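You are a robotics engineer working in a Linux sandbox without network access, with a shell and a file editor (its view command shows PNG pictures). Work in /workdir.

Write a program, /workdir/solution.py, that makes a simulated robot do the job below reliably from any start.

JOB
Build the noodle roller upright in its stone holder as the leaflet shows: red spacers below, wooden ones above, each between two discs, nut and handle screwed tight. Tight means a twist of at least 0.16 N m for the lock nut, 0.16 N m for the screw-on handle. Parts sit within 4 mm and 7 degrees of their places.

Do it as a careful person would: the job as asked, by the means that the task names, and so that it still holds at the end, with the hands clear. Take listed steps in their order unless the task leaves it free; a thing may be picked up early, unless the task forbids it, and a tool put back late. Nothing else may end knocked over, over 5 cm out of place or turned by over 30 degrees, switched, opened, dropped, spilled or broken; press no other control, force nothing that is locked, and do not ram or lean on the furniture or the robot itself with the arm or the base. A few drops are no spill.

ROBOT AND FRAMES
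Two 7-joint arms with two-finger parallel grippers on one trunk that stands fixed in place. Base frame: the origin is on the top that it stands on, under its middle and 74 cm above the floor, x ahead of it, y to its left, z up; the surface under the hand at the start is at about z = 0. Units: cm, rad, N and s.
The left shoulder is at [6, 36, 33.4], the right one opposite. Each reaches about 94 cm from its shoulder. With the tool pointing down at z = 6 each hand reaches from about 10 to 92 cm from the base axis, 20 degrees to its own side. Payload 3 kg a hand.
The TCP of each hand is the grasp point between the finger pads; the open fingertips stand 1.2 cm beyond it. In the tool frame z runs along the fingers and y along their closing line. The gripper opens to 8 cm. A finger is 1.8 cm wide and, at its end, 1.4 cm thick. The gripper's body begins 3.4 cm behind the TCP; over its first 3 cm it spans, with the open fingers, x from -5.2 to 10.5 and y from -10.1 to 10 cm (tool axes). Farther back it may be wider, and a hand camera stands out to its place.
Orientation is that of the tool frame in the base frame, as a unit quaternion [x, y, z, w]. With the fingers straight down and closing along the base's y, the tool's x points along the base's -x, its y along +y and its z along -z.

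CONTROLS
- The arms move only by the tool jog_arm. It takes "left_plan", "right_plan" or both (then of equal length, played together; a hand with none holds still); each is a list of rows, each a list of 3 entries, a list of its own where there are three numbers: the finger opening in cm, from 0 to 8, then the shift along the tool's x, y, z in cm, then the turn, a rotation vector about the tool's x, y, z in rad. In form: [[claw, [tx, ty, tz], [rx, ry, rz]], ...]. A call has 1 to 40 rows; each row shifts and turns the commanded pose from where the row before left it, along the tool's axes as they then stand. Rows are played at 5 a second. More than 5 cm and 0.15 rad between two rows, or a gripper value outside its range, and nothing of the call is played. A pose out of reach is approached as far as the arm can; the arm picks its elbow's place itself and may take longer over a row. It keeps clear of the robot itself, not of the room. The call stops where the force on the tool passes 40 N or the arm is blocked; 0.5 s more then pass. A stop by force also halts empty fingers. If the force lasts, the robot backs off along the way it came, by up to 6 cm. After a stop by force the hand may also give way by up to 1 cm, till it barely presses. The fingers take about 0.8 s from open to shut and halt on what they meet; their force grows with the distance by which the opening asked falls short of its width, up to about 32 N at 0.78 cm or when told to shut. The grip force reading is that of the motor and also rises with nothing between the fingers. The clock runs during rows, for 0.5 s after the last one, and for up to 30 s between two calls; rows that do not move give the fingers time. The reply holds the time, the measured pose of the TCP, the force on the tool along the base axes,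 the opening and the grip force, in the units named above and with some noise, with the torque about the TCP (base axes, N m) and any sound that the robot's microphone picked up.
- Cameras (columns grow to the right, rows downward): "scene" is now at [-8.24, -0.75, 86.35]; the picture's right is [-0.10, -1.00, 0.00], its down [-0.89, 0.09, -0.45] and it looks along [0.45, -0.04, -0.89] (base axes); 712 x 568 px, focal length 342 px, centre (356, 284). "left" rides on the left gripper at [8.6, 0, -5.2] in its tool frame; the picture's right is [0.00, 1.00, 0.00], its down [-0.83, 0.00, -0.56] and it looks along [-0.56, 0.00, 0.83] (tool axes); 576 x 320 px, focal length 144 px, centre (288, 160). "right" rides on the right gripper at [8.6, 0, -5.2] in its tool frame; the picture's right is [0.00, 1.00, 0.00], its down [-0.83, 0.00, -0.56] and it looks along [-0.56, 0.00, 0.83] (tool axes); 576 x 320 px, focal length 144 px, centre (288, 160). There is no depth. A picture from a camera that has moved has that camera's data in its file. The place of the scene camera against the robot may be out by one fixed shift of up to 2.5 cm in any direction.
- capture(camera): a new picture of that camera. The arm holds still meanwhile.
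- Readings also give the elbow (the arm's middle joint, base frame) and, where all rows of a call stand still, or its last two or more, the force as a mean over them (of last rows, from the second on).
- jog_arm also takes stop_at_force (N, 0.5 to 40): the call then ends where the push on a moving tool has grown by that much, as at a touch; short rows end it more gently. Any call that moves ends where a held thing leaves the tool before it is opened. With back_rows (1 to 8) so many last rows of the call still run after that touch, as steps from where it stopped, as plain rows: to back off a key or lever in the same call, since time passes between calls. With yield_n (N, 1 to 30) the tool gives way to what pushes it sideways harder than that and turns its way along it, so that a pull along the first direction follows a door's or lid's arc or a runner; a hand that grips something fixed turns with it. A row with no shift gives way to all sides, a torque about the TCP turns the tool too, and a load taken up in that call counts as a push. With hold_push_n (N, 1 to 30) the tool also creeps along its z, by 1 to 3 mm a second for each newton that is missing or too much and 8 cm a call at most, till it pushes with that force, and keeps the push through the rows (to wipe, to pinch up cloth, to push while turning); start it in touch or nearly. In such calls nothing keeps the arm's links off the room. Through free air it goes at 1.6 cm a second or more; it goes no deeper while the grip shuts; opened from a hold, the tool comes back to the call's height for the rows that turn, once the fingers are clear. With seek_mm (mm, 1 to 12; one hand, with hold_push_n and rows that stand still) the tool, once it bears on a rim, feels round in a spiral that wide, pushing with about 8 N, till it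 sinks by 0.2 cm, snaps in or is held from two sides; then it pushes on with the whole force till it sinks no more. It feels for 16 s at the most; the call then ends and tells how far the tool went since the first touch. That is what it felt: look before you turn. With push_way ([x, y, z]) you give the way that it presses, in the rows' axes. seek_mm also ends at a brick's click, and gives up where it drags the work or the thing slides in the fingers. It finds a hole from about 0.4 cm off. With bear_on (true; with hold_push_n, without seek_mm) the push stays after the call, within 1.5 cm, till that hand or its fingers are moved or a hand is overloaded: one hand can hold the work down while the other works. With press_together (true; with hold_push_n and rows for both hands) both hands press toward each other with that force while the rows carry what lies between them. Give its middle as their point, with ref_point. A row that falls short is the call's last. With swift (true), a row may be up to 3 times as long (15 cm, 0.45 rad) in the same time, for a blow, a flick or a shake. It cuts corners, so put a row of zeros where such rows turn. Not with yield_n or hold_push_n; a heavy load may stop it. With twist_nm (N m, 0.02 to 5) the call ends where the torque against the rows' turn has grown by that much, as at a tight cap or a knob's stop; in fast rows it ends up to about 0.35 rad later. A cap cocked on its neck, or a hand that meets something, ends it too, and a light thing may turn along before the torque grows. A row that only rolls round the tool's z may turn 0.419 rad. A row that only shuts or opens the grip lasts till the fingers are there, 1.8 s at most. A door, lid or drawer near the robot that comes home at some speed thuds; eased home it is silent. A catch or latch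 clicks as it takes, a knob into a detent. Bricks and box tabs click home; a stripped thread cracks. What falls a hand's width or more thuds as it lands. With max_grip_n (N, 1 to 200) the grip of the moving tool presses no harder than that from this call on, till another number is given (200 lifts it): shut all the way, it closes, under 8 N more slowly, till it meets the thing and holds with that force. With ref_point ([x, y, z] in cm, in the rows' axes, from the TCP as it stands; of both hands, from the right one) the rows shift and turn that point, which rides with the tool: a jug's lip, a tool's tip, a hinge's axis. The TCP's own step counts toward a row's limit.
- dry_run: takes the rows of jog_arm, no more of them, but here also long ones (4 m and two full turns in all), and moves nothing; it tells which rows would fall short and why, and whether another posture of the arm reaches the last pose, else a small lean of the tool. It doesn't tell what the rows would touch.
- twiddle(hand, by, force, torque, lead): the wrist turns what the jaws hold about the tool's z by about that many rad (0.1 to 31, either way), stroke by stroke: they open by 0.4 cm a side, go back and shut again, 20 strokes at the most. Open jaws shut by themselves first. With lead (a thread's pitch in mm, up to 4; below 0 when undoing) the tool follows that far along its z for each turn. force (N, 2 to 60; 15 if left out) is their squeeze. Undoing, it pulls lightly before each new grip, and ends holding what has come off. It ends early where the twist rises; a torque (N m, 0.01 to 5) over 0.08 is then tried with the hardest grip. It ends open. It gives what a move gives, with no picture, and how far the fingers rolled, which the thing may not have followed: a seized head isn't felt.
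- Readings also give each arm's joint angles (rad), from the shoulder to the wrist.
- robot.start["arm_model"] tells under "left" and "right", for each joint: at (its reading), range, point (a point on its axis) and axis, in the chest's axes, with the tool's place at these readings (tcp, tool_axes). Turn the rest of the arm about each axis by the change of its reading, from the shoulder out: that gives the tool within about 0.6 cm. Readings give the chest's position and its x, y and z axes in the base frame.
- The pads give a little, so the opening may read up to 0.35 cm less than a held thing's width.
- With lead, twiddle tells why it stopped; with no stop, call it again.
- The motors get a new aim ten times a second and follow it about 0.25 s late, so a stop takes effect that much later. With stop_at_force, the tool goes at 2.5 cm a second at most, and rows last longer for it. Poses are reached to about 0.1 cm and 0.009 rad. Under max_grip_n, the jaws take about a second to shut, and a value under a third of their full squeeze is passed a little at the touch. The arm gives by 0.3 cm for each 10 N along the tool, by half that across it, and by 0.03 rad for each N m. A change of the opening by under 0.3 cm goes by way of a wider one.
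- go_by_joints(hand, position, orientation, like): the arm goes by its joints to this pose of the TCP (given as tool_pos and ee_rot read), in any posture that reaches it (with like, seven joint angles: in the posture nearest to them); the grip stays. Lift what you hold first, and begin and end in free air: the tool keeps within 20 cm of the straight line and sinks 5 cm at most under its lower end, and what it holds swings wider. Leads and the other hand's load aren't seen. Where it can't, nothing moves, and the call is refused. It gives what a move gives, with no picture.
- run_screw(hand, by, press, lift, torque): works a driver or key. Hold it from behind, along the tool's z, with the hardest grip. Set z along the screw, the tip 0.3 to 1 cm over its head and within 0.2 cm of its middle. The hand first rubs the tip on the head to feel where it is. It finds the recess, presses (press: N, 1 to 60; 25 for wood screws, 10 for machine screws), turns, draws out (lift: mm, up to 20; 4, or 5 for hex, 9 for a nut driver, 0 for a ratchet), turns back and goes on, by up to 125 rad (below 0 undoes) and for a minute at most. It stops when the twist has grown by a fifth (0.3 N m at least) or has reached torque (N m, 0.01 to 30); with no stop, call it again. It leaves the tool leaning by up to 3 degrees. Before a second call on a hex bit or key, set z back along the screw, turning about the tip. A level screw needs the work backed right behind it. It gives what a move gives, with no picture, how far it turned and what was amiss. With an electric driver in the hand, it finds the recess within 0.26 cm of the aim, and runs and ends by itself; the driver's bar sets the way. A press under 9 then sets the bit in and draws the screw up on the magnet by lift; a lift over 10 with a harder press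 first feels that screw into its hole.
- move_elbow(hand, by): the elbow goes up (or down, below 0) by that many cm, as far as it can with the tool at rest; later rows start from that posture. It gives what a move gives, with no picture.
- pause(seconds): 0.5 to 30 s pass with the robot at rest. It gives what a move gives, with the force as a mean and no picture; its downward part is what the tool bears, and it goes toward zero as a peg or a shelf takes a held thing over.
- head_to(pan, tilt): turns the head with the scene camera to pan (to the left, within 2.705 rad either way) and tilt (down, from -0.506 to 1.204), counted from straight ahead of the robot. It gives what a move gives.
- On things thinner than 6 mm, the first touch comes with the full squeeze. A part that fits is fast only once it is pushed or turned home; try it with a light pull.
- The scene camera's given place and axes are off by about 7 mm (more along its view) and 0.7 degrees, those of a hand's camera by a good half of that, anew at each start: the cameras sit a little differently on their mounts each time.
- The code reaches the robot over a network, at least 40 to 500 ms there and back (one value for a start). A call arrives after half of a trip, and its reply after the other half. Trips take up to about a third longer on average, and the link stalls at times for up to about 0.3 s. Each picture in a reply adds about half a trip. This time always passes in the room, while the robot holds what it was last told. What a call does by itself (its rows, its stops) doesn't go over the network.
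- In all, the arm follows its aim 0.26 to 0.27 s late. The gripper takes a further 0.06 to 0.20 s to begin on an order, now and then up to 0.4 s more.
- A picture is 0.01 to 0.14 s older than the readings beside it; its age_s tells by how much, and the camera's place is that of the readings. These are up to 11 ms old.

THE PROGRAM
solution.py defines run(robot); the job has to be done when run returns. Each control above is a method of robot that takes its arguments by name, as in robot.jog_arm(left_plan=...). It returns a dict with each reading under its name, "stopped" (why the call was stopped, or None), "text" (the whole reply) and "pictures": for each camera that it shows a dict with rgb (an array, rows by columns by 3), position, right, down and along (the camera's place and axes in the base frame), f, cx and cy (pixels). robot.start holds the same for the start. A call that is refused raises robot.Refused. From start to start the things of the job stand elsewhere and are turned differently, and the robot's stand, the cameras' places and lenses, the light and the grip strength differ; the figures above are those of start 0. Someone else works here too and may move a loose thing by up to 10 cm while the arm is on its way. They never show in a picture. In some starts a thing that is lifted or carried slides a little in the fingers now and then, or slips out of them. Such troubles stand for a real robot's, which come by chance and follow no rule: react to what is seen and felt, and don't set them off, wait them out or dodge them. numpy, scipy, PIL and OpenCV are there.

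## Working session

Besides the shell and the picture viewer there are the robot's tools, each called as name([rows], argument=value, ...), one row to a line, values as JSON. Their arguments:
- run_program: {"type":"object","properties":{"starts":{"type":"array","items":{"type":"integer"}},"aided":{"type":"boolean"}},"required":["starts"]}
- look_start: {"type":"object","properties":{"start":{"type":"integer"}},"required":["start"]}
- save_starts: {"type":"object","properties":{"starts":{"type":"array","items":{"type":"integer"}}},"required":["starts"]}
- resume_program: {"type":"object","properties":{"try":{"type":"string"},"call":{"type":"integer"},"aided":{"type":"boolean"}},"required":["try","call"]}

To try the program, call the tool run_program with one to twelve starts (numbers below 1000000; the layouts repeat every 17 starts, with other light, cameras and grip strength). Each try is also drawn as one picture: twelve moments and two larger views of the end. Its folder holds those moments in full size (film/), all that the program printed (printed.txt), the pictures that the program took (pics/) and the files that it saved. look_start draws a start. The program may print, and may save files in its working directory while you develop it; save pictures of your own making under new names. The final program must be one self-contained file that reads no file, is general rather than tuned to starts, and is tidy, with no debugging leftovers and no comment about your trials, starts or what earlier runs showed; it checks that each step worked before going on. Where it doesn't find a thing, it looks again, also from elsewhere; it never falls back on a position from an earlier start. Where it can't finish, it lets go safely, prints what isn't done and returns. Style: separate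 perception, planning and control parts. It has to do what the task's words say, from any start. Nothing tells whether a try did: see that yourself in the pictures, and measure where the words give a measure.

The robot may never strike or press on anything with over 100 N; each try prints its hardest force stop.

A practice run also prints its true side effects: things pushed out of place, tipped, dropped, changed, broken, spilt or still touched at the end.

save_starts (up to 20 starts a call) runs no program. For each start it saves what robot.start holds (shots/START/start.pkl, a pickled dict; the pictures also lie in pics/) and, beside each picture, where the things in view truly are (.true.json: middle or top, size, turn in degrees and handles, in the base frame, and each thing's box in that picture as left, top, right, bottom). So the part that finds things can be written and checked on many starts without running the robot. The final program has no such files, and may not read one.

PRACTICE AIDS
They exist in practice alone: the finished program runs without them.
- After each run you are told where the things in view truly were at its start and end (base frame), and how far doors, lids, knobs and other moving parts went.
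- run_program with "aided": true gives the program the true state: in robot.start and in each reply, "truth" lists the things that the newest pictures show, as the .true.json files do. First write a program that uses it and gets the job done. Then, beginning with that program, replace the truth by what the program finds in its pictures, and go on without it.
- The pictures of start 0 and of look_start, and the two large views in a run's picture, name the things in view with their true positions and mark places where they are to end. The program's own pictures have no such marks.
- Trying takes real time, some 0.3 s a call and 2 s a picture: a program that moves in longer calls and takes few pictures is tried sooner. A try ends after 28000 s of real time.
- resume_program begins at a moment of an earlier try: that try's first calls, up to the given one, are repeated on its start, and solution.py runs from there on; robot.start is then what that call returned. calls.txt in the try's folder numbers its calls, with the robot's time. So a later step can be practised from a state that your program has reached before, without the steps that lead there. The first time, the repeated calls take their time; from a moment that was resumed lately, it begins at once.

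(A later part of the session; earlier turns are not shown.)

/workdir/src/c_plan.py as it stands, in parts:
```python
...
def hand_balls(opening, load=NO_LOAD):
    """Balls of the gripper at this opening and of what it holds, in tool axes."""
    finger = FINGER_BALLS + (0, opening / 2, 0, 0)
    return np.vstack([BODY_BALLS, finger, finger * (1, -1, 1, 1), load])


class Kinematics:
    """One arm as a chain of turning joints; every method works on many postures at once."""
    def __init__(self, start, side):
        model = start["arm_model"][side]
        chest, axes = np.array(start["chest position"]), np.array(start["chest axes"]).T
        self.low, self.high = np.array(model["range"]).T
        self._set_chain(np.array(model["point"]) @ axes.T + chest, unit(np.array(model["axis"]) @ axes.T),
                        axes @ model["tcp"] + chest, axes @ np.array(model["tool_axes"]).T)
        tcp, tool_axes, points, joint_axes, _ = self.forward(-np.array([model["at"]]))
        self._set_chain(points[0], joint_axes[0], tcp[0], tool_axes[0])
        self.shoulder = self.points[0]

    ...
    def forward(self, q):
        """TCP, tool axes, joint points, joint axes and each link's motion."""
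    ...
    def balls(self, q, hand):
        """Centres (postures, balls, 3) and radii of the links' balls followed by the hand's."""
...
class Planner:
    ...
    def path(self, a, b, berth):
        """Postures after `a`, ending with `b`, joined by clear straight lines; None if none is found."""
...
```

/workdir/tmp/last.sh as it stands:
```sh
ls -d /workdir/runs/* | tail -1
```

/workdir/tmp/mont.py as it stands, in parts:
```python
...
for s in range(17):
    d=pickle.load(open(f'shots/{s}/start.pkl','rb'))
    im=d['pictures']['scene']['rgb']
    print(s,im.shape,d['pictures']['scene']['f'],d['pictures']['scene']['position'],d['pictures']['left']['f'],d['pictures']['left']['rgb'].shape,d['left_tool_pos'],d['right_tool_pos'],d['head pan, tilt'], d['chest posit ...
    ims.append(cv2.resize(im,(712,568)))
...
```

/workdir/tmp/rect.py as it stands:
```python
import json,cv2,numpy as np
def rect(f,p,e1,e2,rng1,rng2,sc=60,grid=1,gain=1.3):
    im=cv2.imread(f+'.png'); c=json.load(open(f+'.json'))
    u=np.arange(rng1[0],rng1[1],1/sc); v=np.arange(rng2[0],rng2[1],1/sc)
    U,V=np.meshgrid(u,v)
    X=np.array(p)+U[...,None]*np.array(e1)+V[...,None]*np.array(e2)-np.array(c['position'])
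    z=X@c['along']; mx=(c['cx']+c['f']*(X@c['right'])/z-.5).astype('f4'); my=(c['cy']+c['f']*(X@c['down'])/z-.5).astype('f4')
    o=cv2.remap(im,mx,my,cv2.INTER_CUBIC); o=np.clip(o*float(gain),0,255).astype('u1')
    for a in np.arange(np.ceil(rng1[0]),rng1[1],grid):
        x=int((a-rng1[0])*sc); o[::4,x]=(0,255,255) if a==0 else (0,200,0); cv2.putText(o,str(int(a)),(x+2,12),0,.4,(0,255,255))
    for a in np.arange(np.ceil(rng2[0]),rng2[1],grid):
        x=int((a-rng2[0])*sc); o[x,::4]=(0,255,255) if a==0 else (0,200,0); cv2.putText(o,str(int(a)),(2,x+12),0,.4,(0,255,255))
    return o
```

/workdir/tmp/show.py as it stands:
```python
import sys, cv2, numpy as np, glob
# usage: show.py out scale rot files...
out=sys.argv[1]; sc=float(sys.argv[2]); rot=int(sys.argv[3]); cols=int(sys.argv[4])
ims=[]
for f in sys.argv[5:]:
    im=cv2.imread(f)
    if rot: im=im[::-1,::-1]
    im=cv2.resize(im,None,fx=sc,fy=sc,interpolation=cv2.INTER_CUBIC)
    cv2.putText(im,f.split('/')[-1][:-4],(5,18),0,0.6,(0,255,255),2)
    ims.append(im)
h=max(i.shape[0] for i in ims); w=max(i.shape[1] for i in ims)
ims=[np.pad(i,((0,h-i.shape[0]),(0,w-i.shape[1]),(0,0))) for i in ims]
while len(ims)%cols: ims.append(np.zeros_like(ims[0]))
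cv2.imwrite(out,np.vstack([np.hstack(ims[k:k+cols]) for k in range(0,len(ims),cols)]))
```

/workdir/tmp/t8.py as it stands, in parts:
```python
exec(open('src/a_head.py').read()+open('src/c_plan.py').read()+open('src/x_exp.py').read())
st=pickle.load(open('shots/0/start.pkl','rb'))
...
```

View /workdir/tmp/m.png

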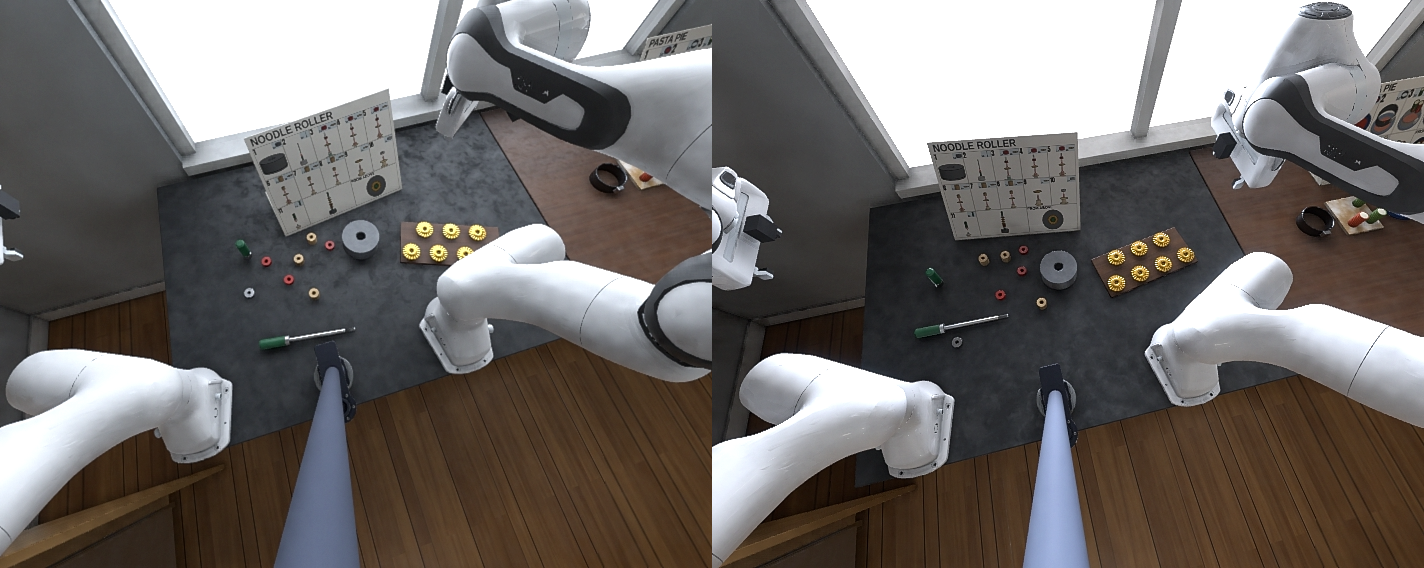

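```bash
cd /workdir && cat > tmp/t9.py <<'EOF'
import sys,glob; sys.path.insert(0,'tmp')
from rect import *
exec(open('src/a_head.py').read()+open('src/c_plan.py').read())
import pickle
st=pickle.load(open('shots/7/start.pkl','rb')); k=Kinematics(st,'left')
for q in ([0.48,-0.92,-0.65,2.57,-0.55,1.4,-1.31],[0.48,-0.92,-0.65,2.64,-0.63,1.29,-3.04],[0.49,-1.,-0.7,2.63,-0.58,1.42,-1.4]):
    c,r=k.balls(np.array([q]),hand_balls(8)); i=np.argmax(c[0,:,1]+r); print(c[0,i].round(1),r[i],(c[0,i,1]+r[i]).round(1),i, k.forward(np.array([q]))[2][0,3].round(1))
def rr(f,z):
    im=cv2.imread(f); c=json.load(open(f[:-4]+'.json')); sc=2.4
    ys=np.arange(100,-90,-1/sc); xs=np.arange(95,-35,-1/sc); Y,X=np.meshgrid(ys,xs)
    P=np.stack([X,Y,0*X+z],-1)-c['position']; d=P@c['along']
    o=cv2.remap(im,(c['cx']+c['f']*(P@c['right'])/d-.5).astype('f4'),(c['cy']+c['f']*(P@c['down'])/d-.5).astype('f4'),cv2.INTER_LINEAR); o=np.clip(o*1.6,0,255).astype('u1')
    for y in range(-80,101,20): o[::3,int((100-y)*sc)]=(0,255,0); cv2.putText(o,str(y),(int((100-y)*sc)+2,10),0,.35,(0,0,255))
    for x in range(-20,95,20): o[int((95-x)*sc),::3]=(0,255,0); cv2.putText(o,str(x),(2,int((95-x)*sc)-2),0,.35,(0,255,255))
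    cv2.putText(o,f.split('/')[1]+f' z{z}',(40,300),0,.5,(0,255,255))
    return o
ims=[[rr(sorted(glob.glob(f'runs/015_start{s}/pics/*scene.png'))[-1],z) for s in (7,2,8)] for z in (0,-74)]
cv2.imwrite('tmp/m.png',np.vstack([np.hstack(r) for r in ims]))
EOF
python3 tmp/t9.py
```

```text
[29.8 55.6 58.8] 5.3 60.9 21 [-10.5  50.2  57.8]
[-10.2  54.6  55.4] 6.3 60.9 12 [-10.5  50.2  57.8]
[-11.7  55.8  53.1] 6.3 62.1 12 [-11.9  51.6  55.8]
```

View /workdir/tmp/m.png

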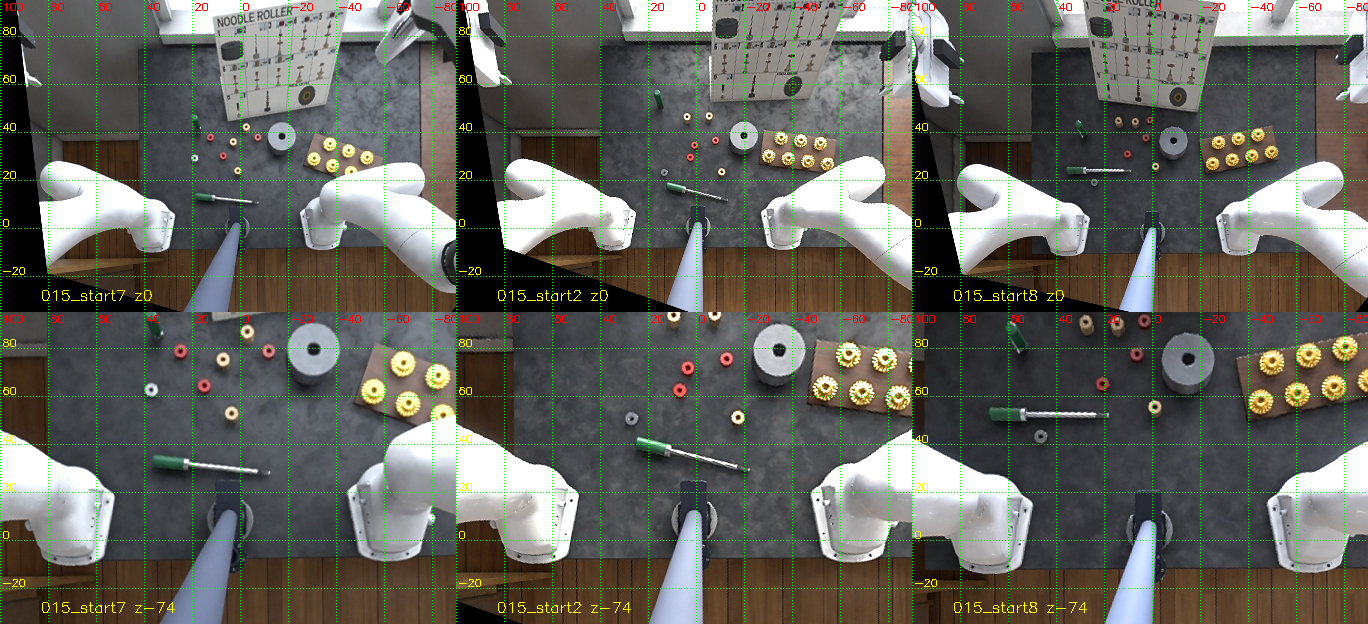

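```bash
cd /workdir && cat src/a_head.py src/c_plan.py src/x_exp.py src/x_more.py > solution.py; cat >> solution.py <<'EOF'
def run(robot):
    for pan,tilt in ((1.9,.5),(2.6,.4),(2.2,1.1),(-2.2,.7),(1.0,.5),(-1.2,.6)):
        robot.head_to(pan=pan,tilt=tilt); r=robot.capture(camera='scene')
EOF
```

```text
(no output)
```

run_program(starts=[7], aided=true)

```text
start 7: the program ran to its end; ended at 18 s after 12 calls; force stops 0; side effects: none; picture: runs/016_start7/film.png
truly, at the start (base frame, cm): roller spindle middle [12.4, 4.1, 1.0], turned 161.0 degrees; fluted disc middle [28.5, -32.3, 2.2], turned -111.0 degrees; short spacer middle [38.4, -9.1, 0.6], turned -81.0 degrees; fluted disc middle [25.5, -39.9, 2.2], turned -111.0 degrees; short spacer middle [38.6, 10.8, 0.6], turned -86.0 degrees; fluted disc middle [22.6, -47.6, 2.2], turned -111.0 degrees; short spacer middle [30.7, 5.5, 0.6], turned 76.0 degrees; long spacer middle [23.9, -0.6, 1.3], turned -107.0 degrees; fluted disc middle [34.5, -38.9, 2.2], turned -111.0 degrees; long spacer middle [42.0, -4.3, 1.3], turned -81.0 degrees; fluted disc middle [31.6, -46.6, 2.2], turned -111.0 degrees; long spacer middle [35.9, 1.2, 1.3], turned -91.0 degrees; fluted disc middle [28.6, -54.3, 2.2], turned -111.0 degrees; lock nut middle [30.0, 17.5, 0.6], turned -93.0 degrees; screw-on handle middle [42.7, 16.0, 4.0], turned -59.0 degrees; stone holder middle [36.5, -18.5, 2.5], turned -90.0 degrees
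truly, at the end (base frame, cm): fluted disc middle [28.5, -32.3, 2.2], turned -111.0 degrees; short spacer middle [38.4, -9.1, 0.6], turned -81.0 degrees; fluted disc middle [25.5, -39.9, 2.2], turned -111.0 degrees; short spacer middle [38.6, 10.8, 0.6], turned -86.0 degrees; fluted disc middle [22.6, -47.6, 2.2], turned -111.0 degrees; short spacer middle [30.7, 5.5, 0.6], turned 76.0 degrees; long spacer middle [23.9, -0.6, 1.3], turned -107.0 degrees; fluted disc middle [34.5, -38.9, 2.2], turned -111.0 degrees; long spacer middle [42.0, -4.3, 1.3], turned -81.0 degrees; fluted disc middle [31.6, -46.6, 2.2], turned -111.0 degrees; long spacer middle [35.9, 1.2, 1.3], turned -91.0 degrees; fluted disc middle [28.6, -54.3, 2.2], turned -111.0 degrees; lock nut middle [30.0, 17.5, 0.6], turned -93.0 degrees; screw-on handle middle [42.7, 16.0, 4.0], turned -59.0 degrees; stone holder middle [36.5, -18.5, 2.5], turned -90.0 degrees; leaflet middle [58.4, -15.9, 13.3], turned -81.0 degrees
```

```bash
cd /workdir && d=$(sh tmp/last.sh); ls $d/pics | grep png | tr '\n' ' '; python3 tmp/show.py tmp/m.png .7 0 3 $(ls $d/pics/*scene.png | tail -6); cat $(ls $d/pics/*scene.true.json | tail -6) | python3 -c "
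import sys,re; print(set(re.findall(r'\"name\": \"([^\"]+)\"',sys.stdin.read())))"
```

```text
000_left.png 000_right.png 000_scene.png 002_scene.png 004_scene.png 006_scene.png 008_scene.png 010_scene.png 012_scene.png set()ls: cannot access '/workdir/runs/016_start7/pics/*scene.true.json': No such file or directory
```

View /workdir/tmp/m.png

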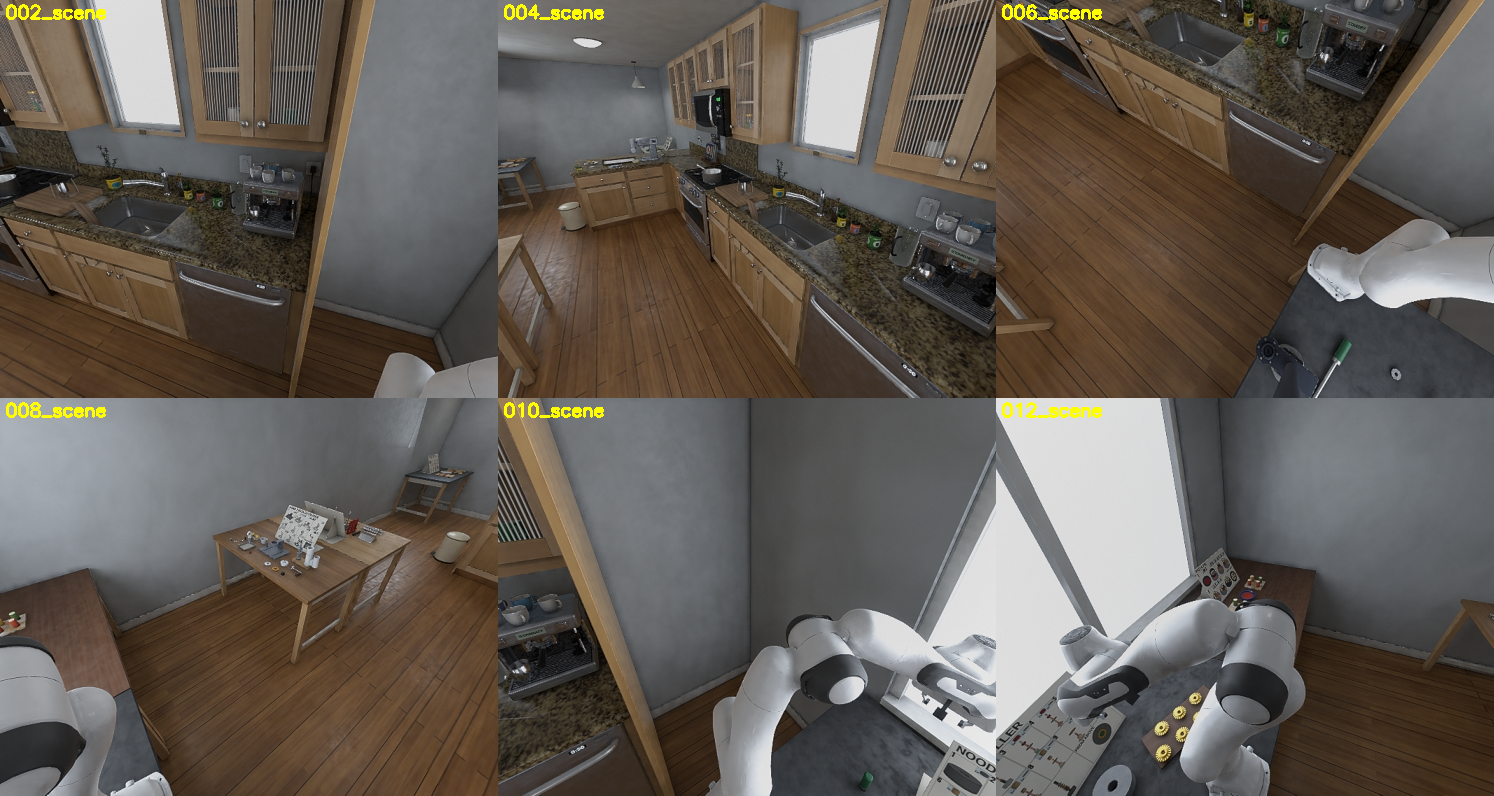

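```bash
cd /workdir && cat > tmp/t10.py <<'EOF'
import sys,glob; sys.path.insert(0,'tmp')
from rect import *
def rr(f,z,xr=(20,-50),yr=(130,20),sc=4.5):
    im=cv2.imread(f); c=json.load(open(f[:-4]+'.json'))
    ys=np.arange(*yr,-1/sc); xs=np.arange(*xr,-1/sc); Y,X=np.meshgrid(ys,xs)
    P=np.stack([X,Y,0*X+z],-1)-c['position']; d=P@c['along']
    o=cv2.remap(im,(c['cx']+c['f']*(P@c['right'])/d-.5).astype('f4'),(c['cy']+c['f']*(P@c['down'])/d-.5).astype('f4'),cv2.INTER_LINEAR); o=np.clip(o*1.6,0,255).astype('u1')
    for y in range(yr[1],yr[0],10): o[::4,min(o.shape[1]-1,int((yr[0]-y)*sc))]=(0,255,0); cv2.putText(o,str(y),(int((yr[0]-y)*sc)+2,10),0,.35,(0,255,255))
    for x in range(xr[1]+10,xr[0],10): o[int((xr[0]-x)*sc),::4]=(0,255,0); cv2.putText(o,str(x),(2,int((xr[0]-x)*sc)-2),0,.35,(0,255,255))
    cv2.putText(o,f.split('/')[1]+f' z{z}',(40,300),0,.5,(0,255,255))
    return o
a=[rr('runs/016_start7/pics/006_scene.png',-74)]+[rr(sorted(glob.glob(f'runs/015_start{s}/pics/*scene.png'))[-1],-74) for s in (2,8,1,11,12)]
cv2.imwrite('tmp/m.png',np.vstack([np.hstack(a[:3]),np.hstack(a[3:])]))
import pickle
for s in range(17):
    st=pickle.load(open(f'shots/{s}/start.pkl','rb')); print(s,st['left_tool_pos'],st['left_elbow'],st['right_tool_pos'],st['right_elbow'],st['head pan, tilt'])
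EOF
python3 tmp/t10.py
```

```text
0 [64.01, 26.82, 29.06] [18.89, 34.39, 63.19] [49.38, -19.14, 33.85] [5.63, -34.9, 66.03] [-0.098, 1.101]
1 [57.01, 35.44, 28.67] [12.31, 36.0, 65.36] [55.24, -7.74, 28.07] [16.41, -30.61, 63.69] [0.0, 1.096]
2 [51.92, 3.97, 28.11] [15.06, 29.84, 64.06] [47.14, -42.75, 28.44] [3.72, -35.58, 66.14] [-0.333, 1.105]
3 [58.64, 19.64, 30.44] [15.08, 33.47, 64.78] [54.2, -24.86, 32.68] [9.31, -34.9, 65.93] [-0.155, 1.169]
4 [57.34, 28.25, 33.47] [11.79, 35.17, 65.52] [61.25, -26.8, 27.04] [17.23, -34.28, 63.97] [-0.243, 1.115]
5 [59.91, 29.42, 28.24] [15.3, 35.12, 64.42] [51.49, -21.99, 27.07] [9.4, -34.58, 65.71] [-0.264, 1.063]
6 [62.57, 24.14, 31.71] [17.2, 34.1, 63.96] [51.97, -20.76, 26.21] [10.61, -33.75, 65.68] [-0.12, 1.124]
7 [66.18, 10.81, 28.4] [23.74, 29.66, 60.09] [40.03, -32.78, 28.12] [-4.62, -35.94, 64.36] [-0.281, 1.192]
8 [60.56, 20.62, 33.62] [15.57, 33.68, 64.48] [48.42, -19.25, 30.24] [4.99, -32.01, 66.08] [-0.222, 1.138]
9 [59.79, 25.37, 28.62] [15.27, 34.44, 64.63] [53.13, -17.66, 26.62] [12.23, -33.19, 65.31] [-0.223, 1.164]
10 [59.16, 23.06, 31.71] [14.23, 34.1, 64.52] [57.63, -25.02, 33.03] [12.34, -34.35, 65.19] [-0.291, 1.1]
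11 [52.46, 13.73, 34.19] [10.32, 33.9, 65.55] [48.49, -29.35, 26.16] [5.68, -35.08, 66.14] [-0.26, 1.147]
12 [63.29, 22.28, 29.52] [18.83, 33.08, 63.23] [51.67, -24.31, 36.15] [5.79, -35.33, 65.76] [-0.148, 1.103]
13 [55.79, 10.35, 33.14] [14.48, 32.18, 64.67] [47.75, -38.86, 26.97] [4.25, -35.89, 66.11] [-0.445, 1.161]
14 [53.54, 17.71, 30.71] [11.14, 33.69, 65.48] [50.67, -23.5, 34.96] [5.22, -35.02, 66.07] [-0.293, 1.203]
15 [59.64, 23.15, 35.81] [13.75, 34.2, 65.02] [51.23, -29.1, 29.42] [6.98, -35.49, 65.75] [-0.199, 1.089]
16 [41.13, 39.7, 35.79] [-5.98, 35.6, 63.86] [67.39, -6.27, 27.03] [24.34, -24.54, 57.71] [-0.105, 1.178]
```

View /workdir/tmp/m.png

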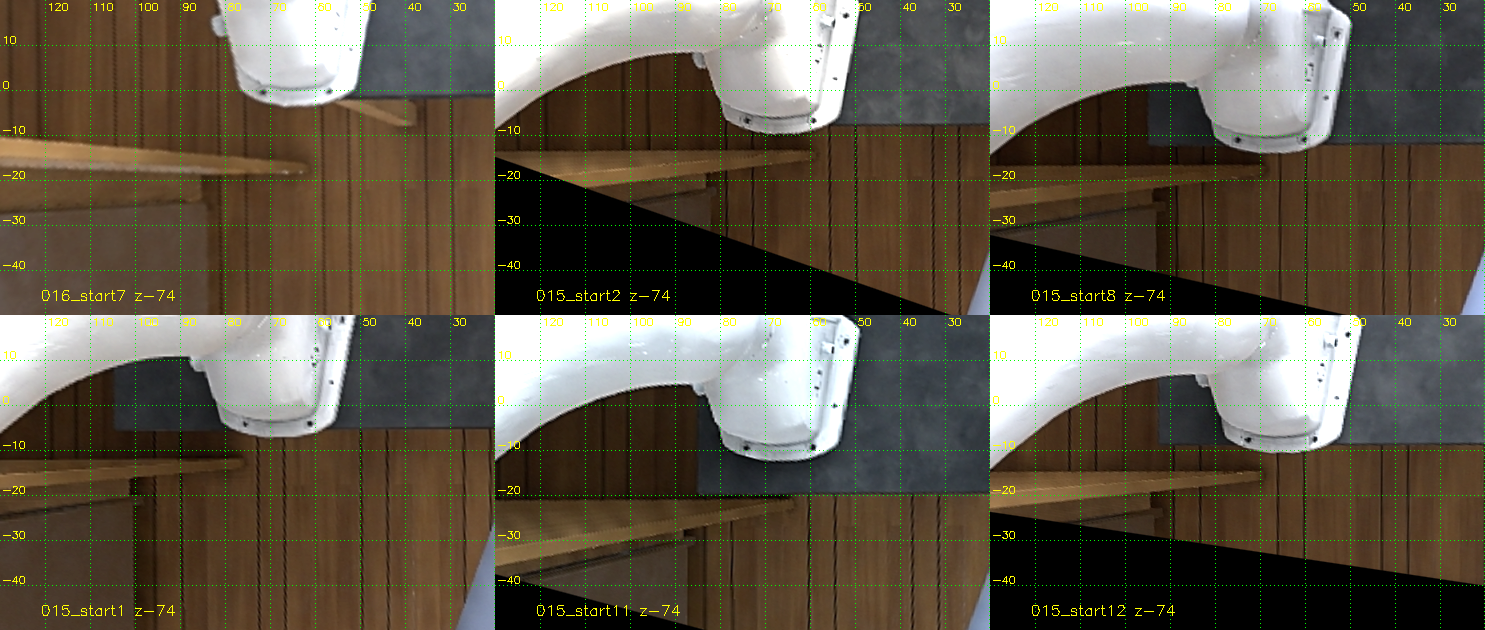

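```bash
cd /workdir && cat > tmp/data.py <<'EOF'
import json,glob,cv2,re,numpy as np,os,pickle
def load(f):
    c=json.load(open(f[:-4]+'.json')); c={k:(np.array(v) if isinstance(v,list) else v) for k,v in c.items()}
    c['rgb']=cv2.imread(f)[...,::-1].copy(); c['file']=f; return c
def truth(s):
    T={}
    for f in glob.glob(f'/workdir/shots/{s%17}/pics/*.true.json'):
        t=json.load(open(f))
        for x in t['things']:
            L=T.setdefault(x['name'],[])
            if not any(np.linalg.norm(np.array(x['centre'])-y)<.5 for y in L): L.append(np.array(x['centre']))
    return T
def pics(run,cam): return [load(f) for f in sorted(glob.glob(f'/workdir/runs/{run}/pics/*_{cam}.png'))]
EOF
cat > tmp/t11.py <<'EOF'
import sys; sys.path.insert(0,'tmp')
from data import *
import matplotlib; matplotlib.use('Agg'); import matplotlib.pyplot as plt
def proj(c,P):
    d=P-c['position']; z=d@c['along']; return np.stack([c['cx']+c['f']*(d@c['right'])/z-.5,c['cy']+c['f']*(d@c['down'])/z-.5],-1),z
def samp(c,P):
    u,z=proj(c,P); h,w=c['rgb'].shape[:2]; ok=(z>1)&(u[:,0]>0)&(u[:,0]<w-1)&(u[:,1]>0)&(u[:,1]<(h-1 if w>600 else 195))
    return c['rgb'][u[ok,1].round().astype(int),u[ok,0].round().astype(int)].astype(float)
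a=np.linspace(0,6.28,16); ring=np.c_[np.cos(a),np.sin(a),0*a]
G=np.array([(x,y,0) for x in range(12,45,2) for y in range(-55,35,2)],float)
fig,ax=plt.subplots(1,2,figsize=(15,7))
D={}
for s in range(1,13):
    T=truth(s)
    for cam in ('left','right','scene'):
        P=pics(f'015_start{s}',cam)[1:]
        wb=np.median(samp(P[0],G),0); print(s,cam,wb,[np.median(samp(c,G),0).sum().round() for c in P if len(samp(c,G))>20]) if s<4 else 0
        if cam=='scene': continue
        for c in P:
            for n,r,z in (('short spacer',.95,1.25),('long spacer',.95,2.5),('fluted disc',1.7,2.3),('lock nut',.95,1.1),('screw-on handle',.5,6)):
                for p in T[n]:
                    if np.linalg.norm(p-c['position'])<30: D.setdefault(n,[]).append(samp(c,p*[1,1,0]+[0,0,z]+r*ring)/wb)
            D.setdefault('table',[]).append(samp(c,G[::7])/wb)
            d=np.array(T['fluted disc']); D.setdefault('board',[]).append(samp(c,(d[:3]+d[1:4])/2*[1,1,0]+[0,0,1])/wb)
for n,col in (('table','k'),('board','brown'),('short spacer','r'),('fluted disc','gold'),('long spacer','tan'),('lock nut','b'),('screw-on handle','g')):
    v=np.vstack(D[n])+.03; L=np.log(v); ax[0].scatter(L[:,0]-L[:,1],L[:,1]-L[:,2],c=col,s=2); ax[1].scatter(L[:,1]-L[:,2],L[:,1],c=col,s=2)
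for x in ax: x.grid()
plt.tight_layout(); plt.savefig('tmp/m.png',dpi=85)
EOF
python3 tmp/t11.py; cat runs/015_start1/pics/005_left.json
```

```text
{"position": [35.95, 56.62, 41.21], "right": [1.0, -0.0007, 0.0006], "down": [-0.0009, -0.8272, 0.562], "along": [0.0001, -0.562, -0.8272], "f": 144.2, "cx": 288.0, "cy": 160.0, "age_s": 0.086}Traceback (most recent call last):
  File "/workdir/tmp/t11.py", line 3, in <module>
    import matplotlib; matplotlib.use('Agg'); import matplotlib.pyplot as plt
    ^^^^^^^^^^^^^^^^^
ModuleNotFoundError: No module named 'matplotlib'
```

```bash
cd /workdir && python3 - <<'EOF'
s=open('tmp/t11.py').read()
s=s.replace("import matplotlib; matplotlib.use('Agg'); import matplotlib.pyplot as plt\n","").replace("fig,ax=plt.subplots(1,2,figsize=(15,7))\n","")
s=s[:s.index("for n,col in")]+'''
A=np.full((600,1300,3),255,'u1')
def put(x0,xr,yr,x,y,col):
    u=((x-xr[0])/(xr[1]-xr[0])*640).astype(int); v=(600-(y-yr[0])/(yr[1]-yr[0])*600).astype(int); ok=(u>=0)&(u<639)&(v>=0)&(v<599)
    A[v[ok],u[ok]+x0]=col; A[v[ok]+1,u[ok]+x0]=col
def grid(x0,xr,yr):
    for x in np.arange(np.ceil(xr[0]*2)/2,xr[1],.5): u=x0+int((x-xr[0])/(xr[1]-xr[0])*640); A[:,u]=200; cv2.putText(A,str(x),(u+2,595),0,.4,(0,0,0))
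    for y in np.arange(np.ceil(yr[0]*2)/2+.5,yr[1],.5): v=int(600-(y-yr[0])/(yr[1]-yr[0])*600); A[v,x0:x0+640]=200; cv2.putText(A,str(y),(x0+2,v-2),0,.4,(0,0,0))
R1=((-1.5,2),(-.7,2.3)); R2=((-.7,2.3),(-1.5,2.3)); grid(0,*R1); grid(660,*R2)
for n,col in (('table',(0,0,0)),('board',(20,60,120)),('short spacer',(0,0,255)),('fluted disc',(0,200,255)),('long spacer',(255,0,255)),('lock nut',(255,0,0)),('screw-on handle',(0,160,0))):
    v=np.vstack(D[n])+.03; L=np.log(v); put(0,*R1,L[:,0]-L[:,1],L[:,1]-L[:,2],col); put(660,*R2,L[:,1]-L[:,2],L[:,1],col)
cv2.imwrite('tmp/m.png',A)
'''
open('tmp/t11.py','w').write(s)
EOF
python3 tmp/t11.py
```

```text
1 left [36. 35. 36.] [np.float64(107.0), np.float64(184.0), np.float64(148.0), np.float64(174.0), np.float64(134.0), np.float64(164.0)]
1 right [49. 49. 48.] [np.float64(146.0), np.float64(161.0), np.float64(191.0), np.float64(197.0), np.float64(192.0)]
1 scene [48. 48. 49.] [np.float64(145.0)]
2 left [67. 71. 75.] [np.float64(213.0), np.float64(192.0), np.float64(250.0), np.float64(295.0), np.float64(249.0), np.float64(296.0)]
2 right [51. 49. 48.] [np.float64(148.0), np.float64(170.0), np.float64(228.0), np.float64(244.0), np.float64(218.0)]
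2 scene [50. 51. 52.] [np.float64(153.0)]
3 left [35. 39. 44.] [np.float64(118.0), np.float64(127.0), np.float64(170.0), np.float64(196.0), np.float64(164.0), np.float64(192.0)]
3 right [52.  52.  51.5] [np.float64(156.0), np.float64(150.0), np.float64(200.0), np.float64(248.0), np.float64(222.0)]
3 scene [49. 49. 51.] [np.float64(149.0)]
```

View /workdir/tmp/m.png

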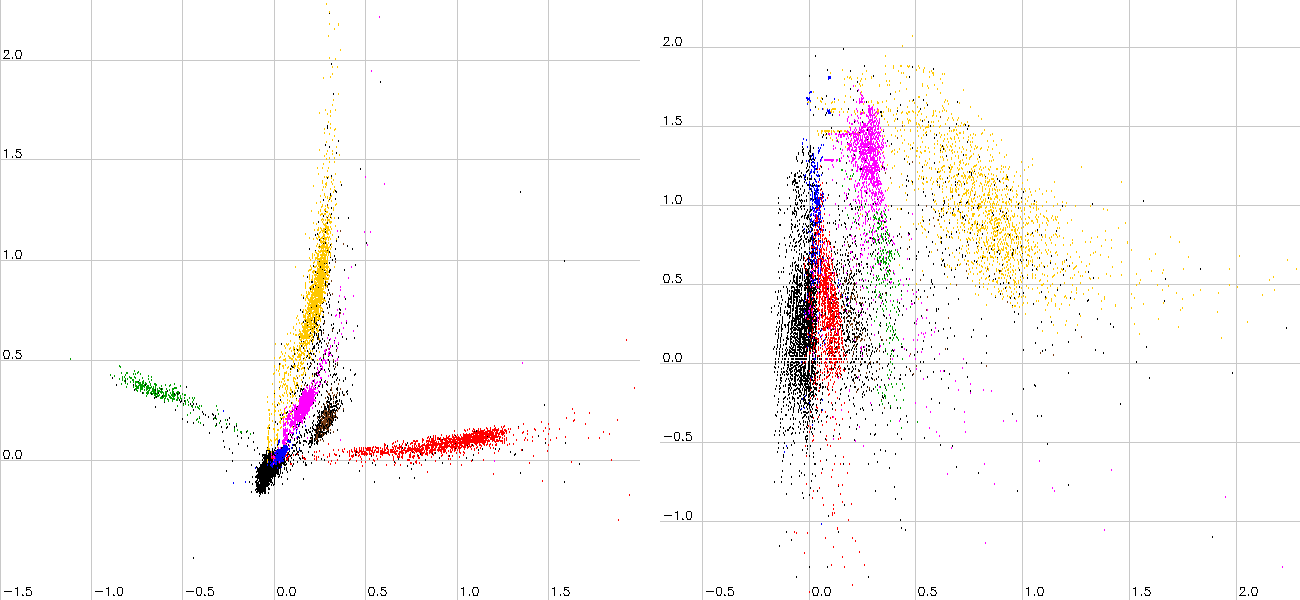

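```bash
cd /workdir && ls runs/014_start0/pics | grep png | tr '\n' ' '; ls runs/012_start0/pics | grep png | tr '\n' ' '; cat > tmp/t12.py <<'EOF'
import sys,glob; sys.path.insert(0,'tmp')
from rect import *
def side(f,p,r1,r2,sc,gain=1.6):
    c=json.load(open(f+'.json')); d=np.array(p)-c['position']; d[2]=0; d/=np.linalg.norm(d); e=np.cross(d,[0,0,1])
    print(f,c['position'])
    o=rect(f,p,e,(0,0,-1),r1,r2,sc=sc,gain=gain); return o
fs=sorted(glob.glob('runs/014_start0/pics/*right.png')); f2=sorted(glob.glob('runs/012_start0/pics/*right.png'))
a=[side('runs/004_start0/pics/028_right',(36.5,-8.45,0),(-3,3),(-29,0),28),side(fs[-1][:-4],(36.5,-8.45,0),(-3.5,3.5),(-36,-7),28),side(f2[0][:-4],(36.5,-8.45,0),(-7,7),(-29,0),28),side(fs[1][:-4],(36.5,-8.45,0),(-3.5,3.5),(-37,-8),28)]
h=min(x.shape[0] for x in a)
cv2.imwrite('tmp/m.png',np.hstack([x[:h] for x in a]))
EOF
python3 tmp/t12.py
```

```text
452_left.png 455_left.png 456_right.png 460_left.png 469_left.png 471_left.png 472_right.png 475_left.png 477_left.png 481_left.png 486_left.png 491_left.png 497_left.png 502_left.png 507_left.png 512_left.png 518_left.png 523_left.png 528_left.png 534_left.png 539_right.png 540_scene.png 377_scene.png 379_left.png 392_left.png 399_right.png 403_right.png 404_scene.png 407_left.png 410_left.png 415_left.png 421_left.png 426_left.png 431_left.png 437_left.png 442_left.png 447_left.png runs/004_start0/pics/028_right [34.05, -34.07, 17.98]
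runs/014_start0/pics/539_right [38.87, -17.4, 17.1]
runs/012_start0/pics/399_right [38.97, -17.64, 17.06]
runs/014_start0/pics/472_right [37.4, -11.71, 17.11]
```

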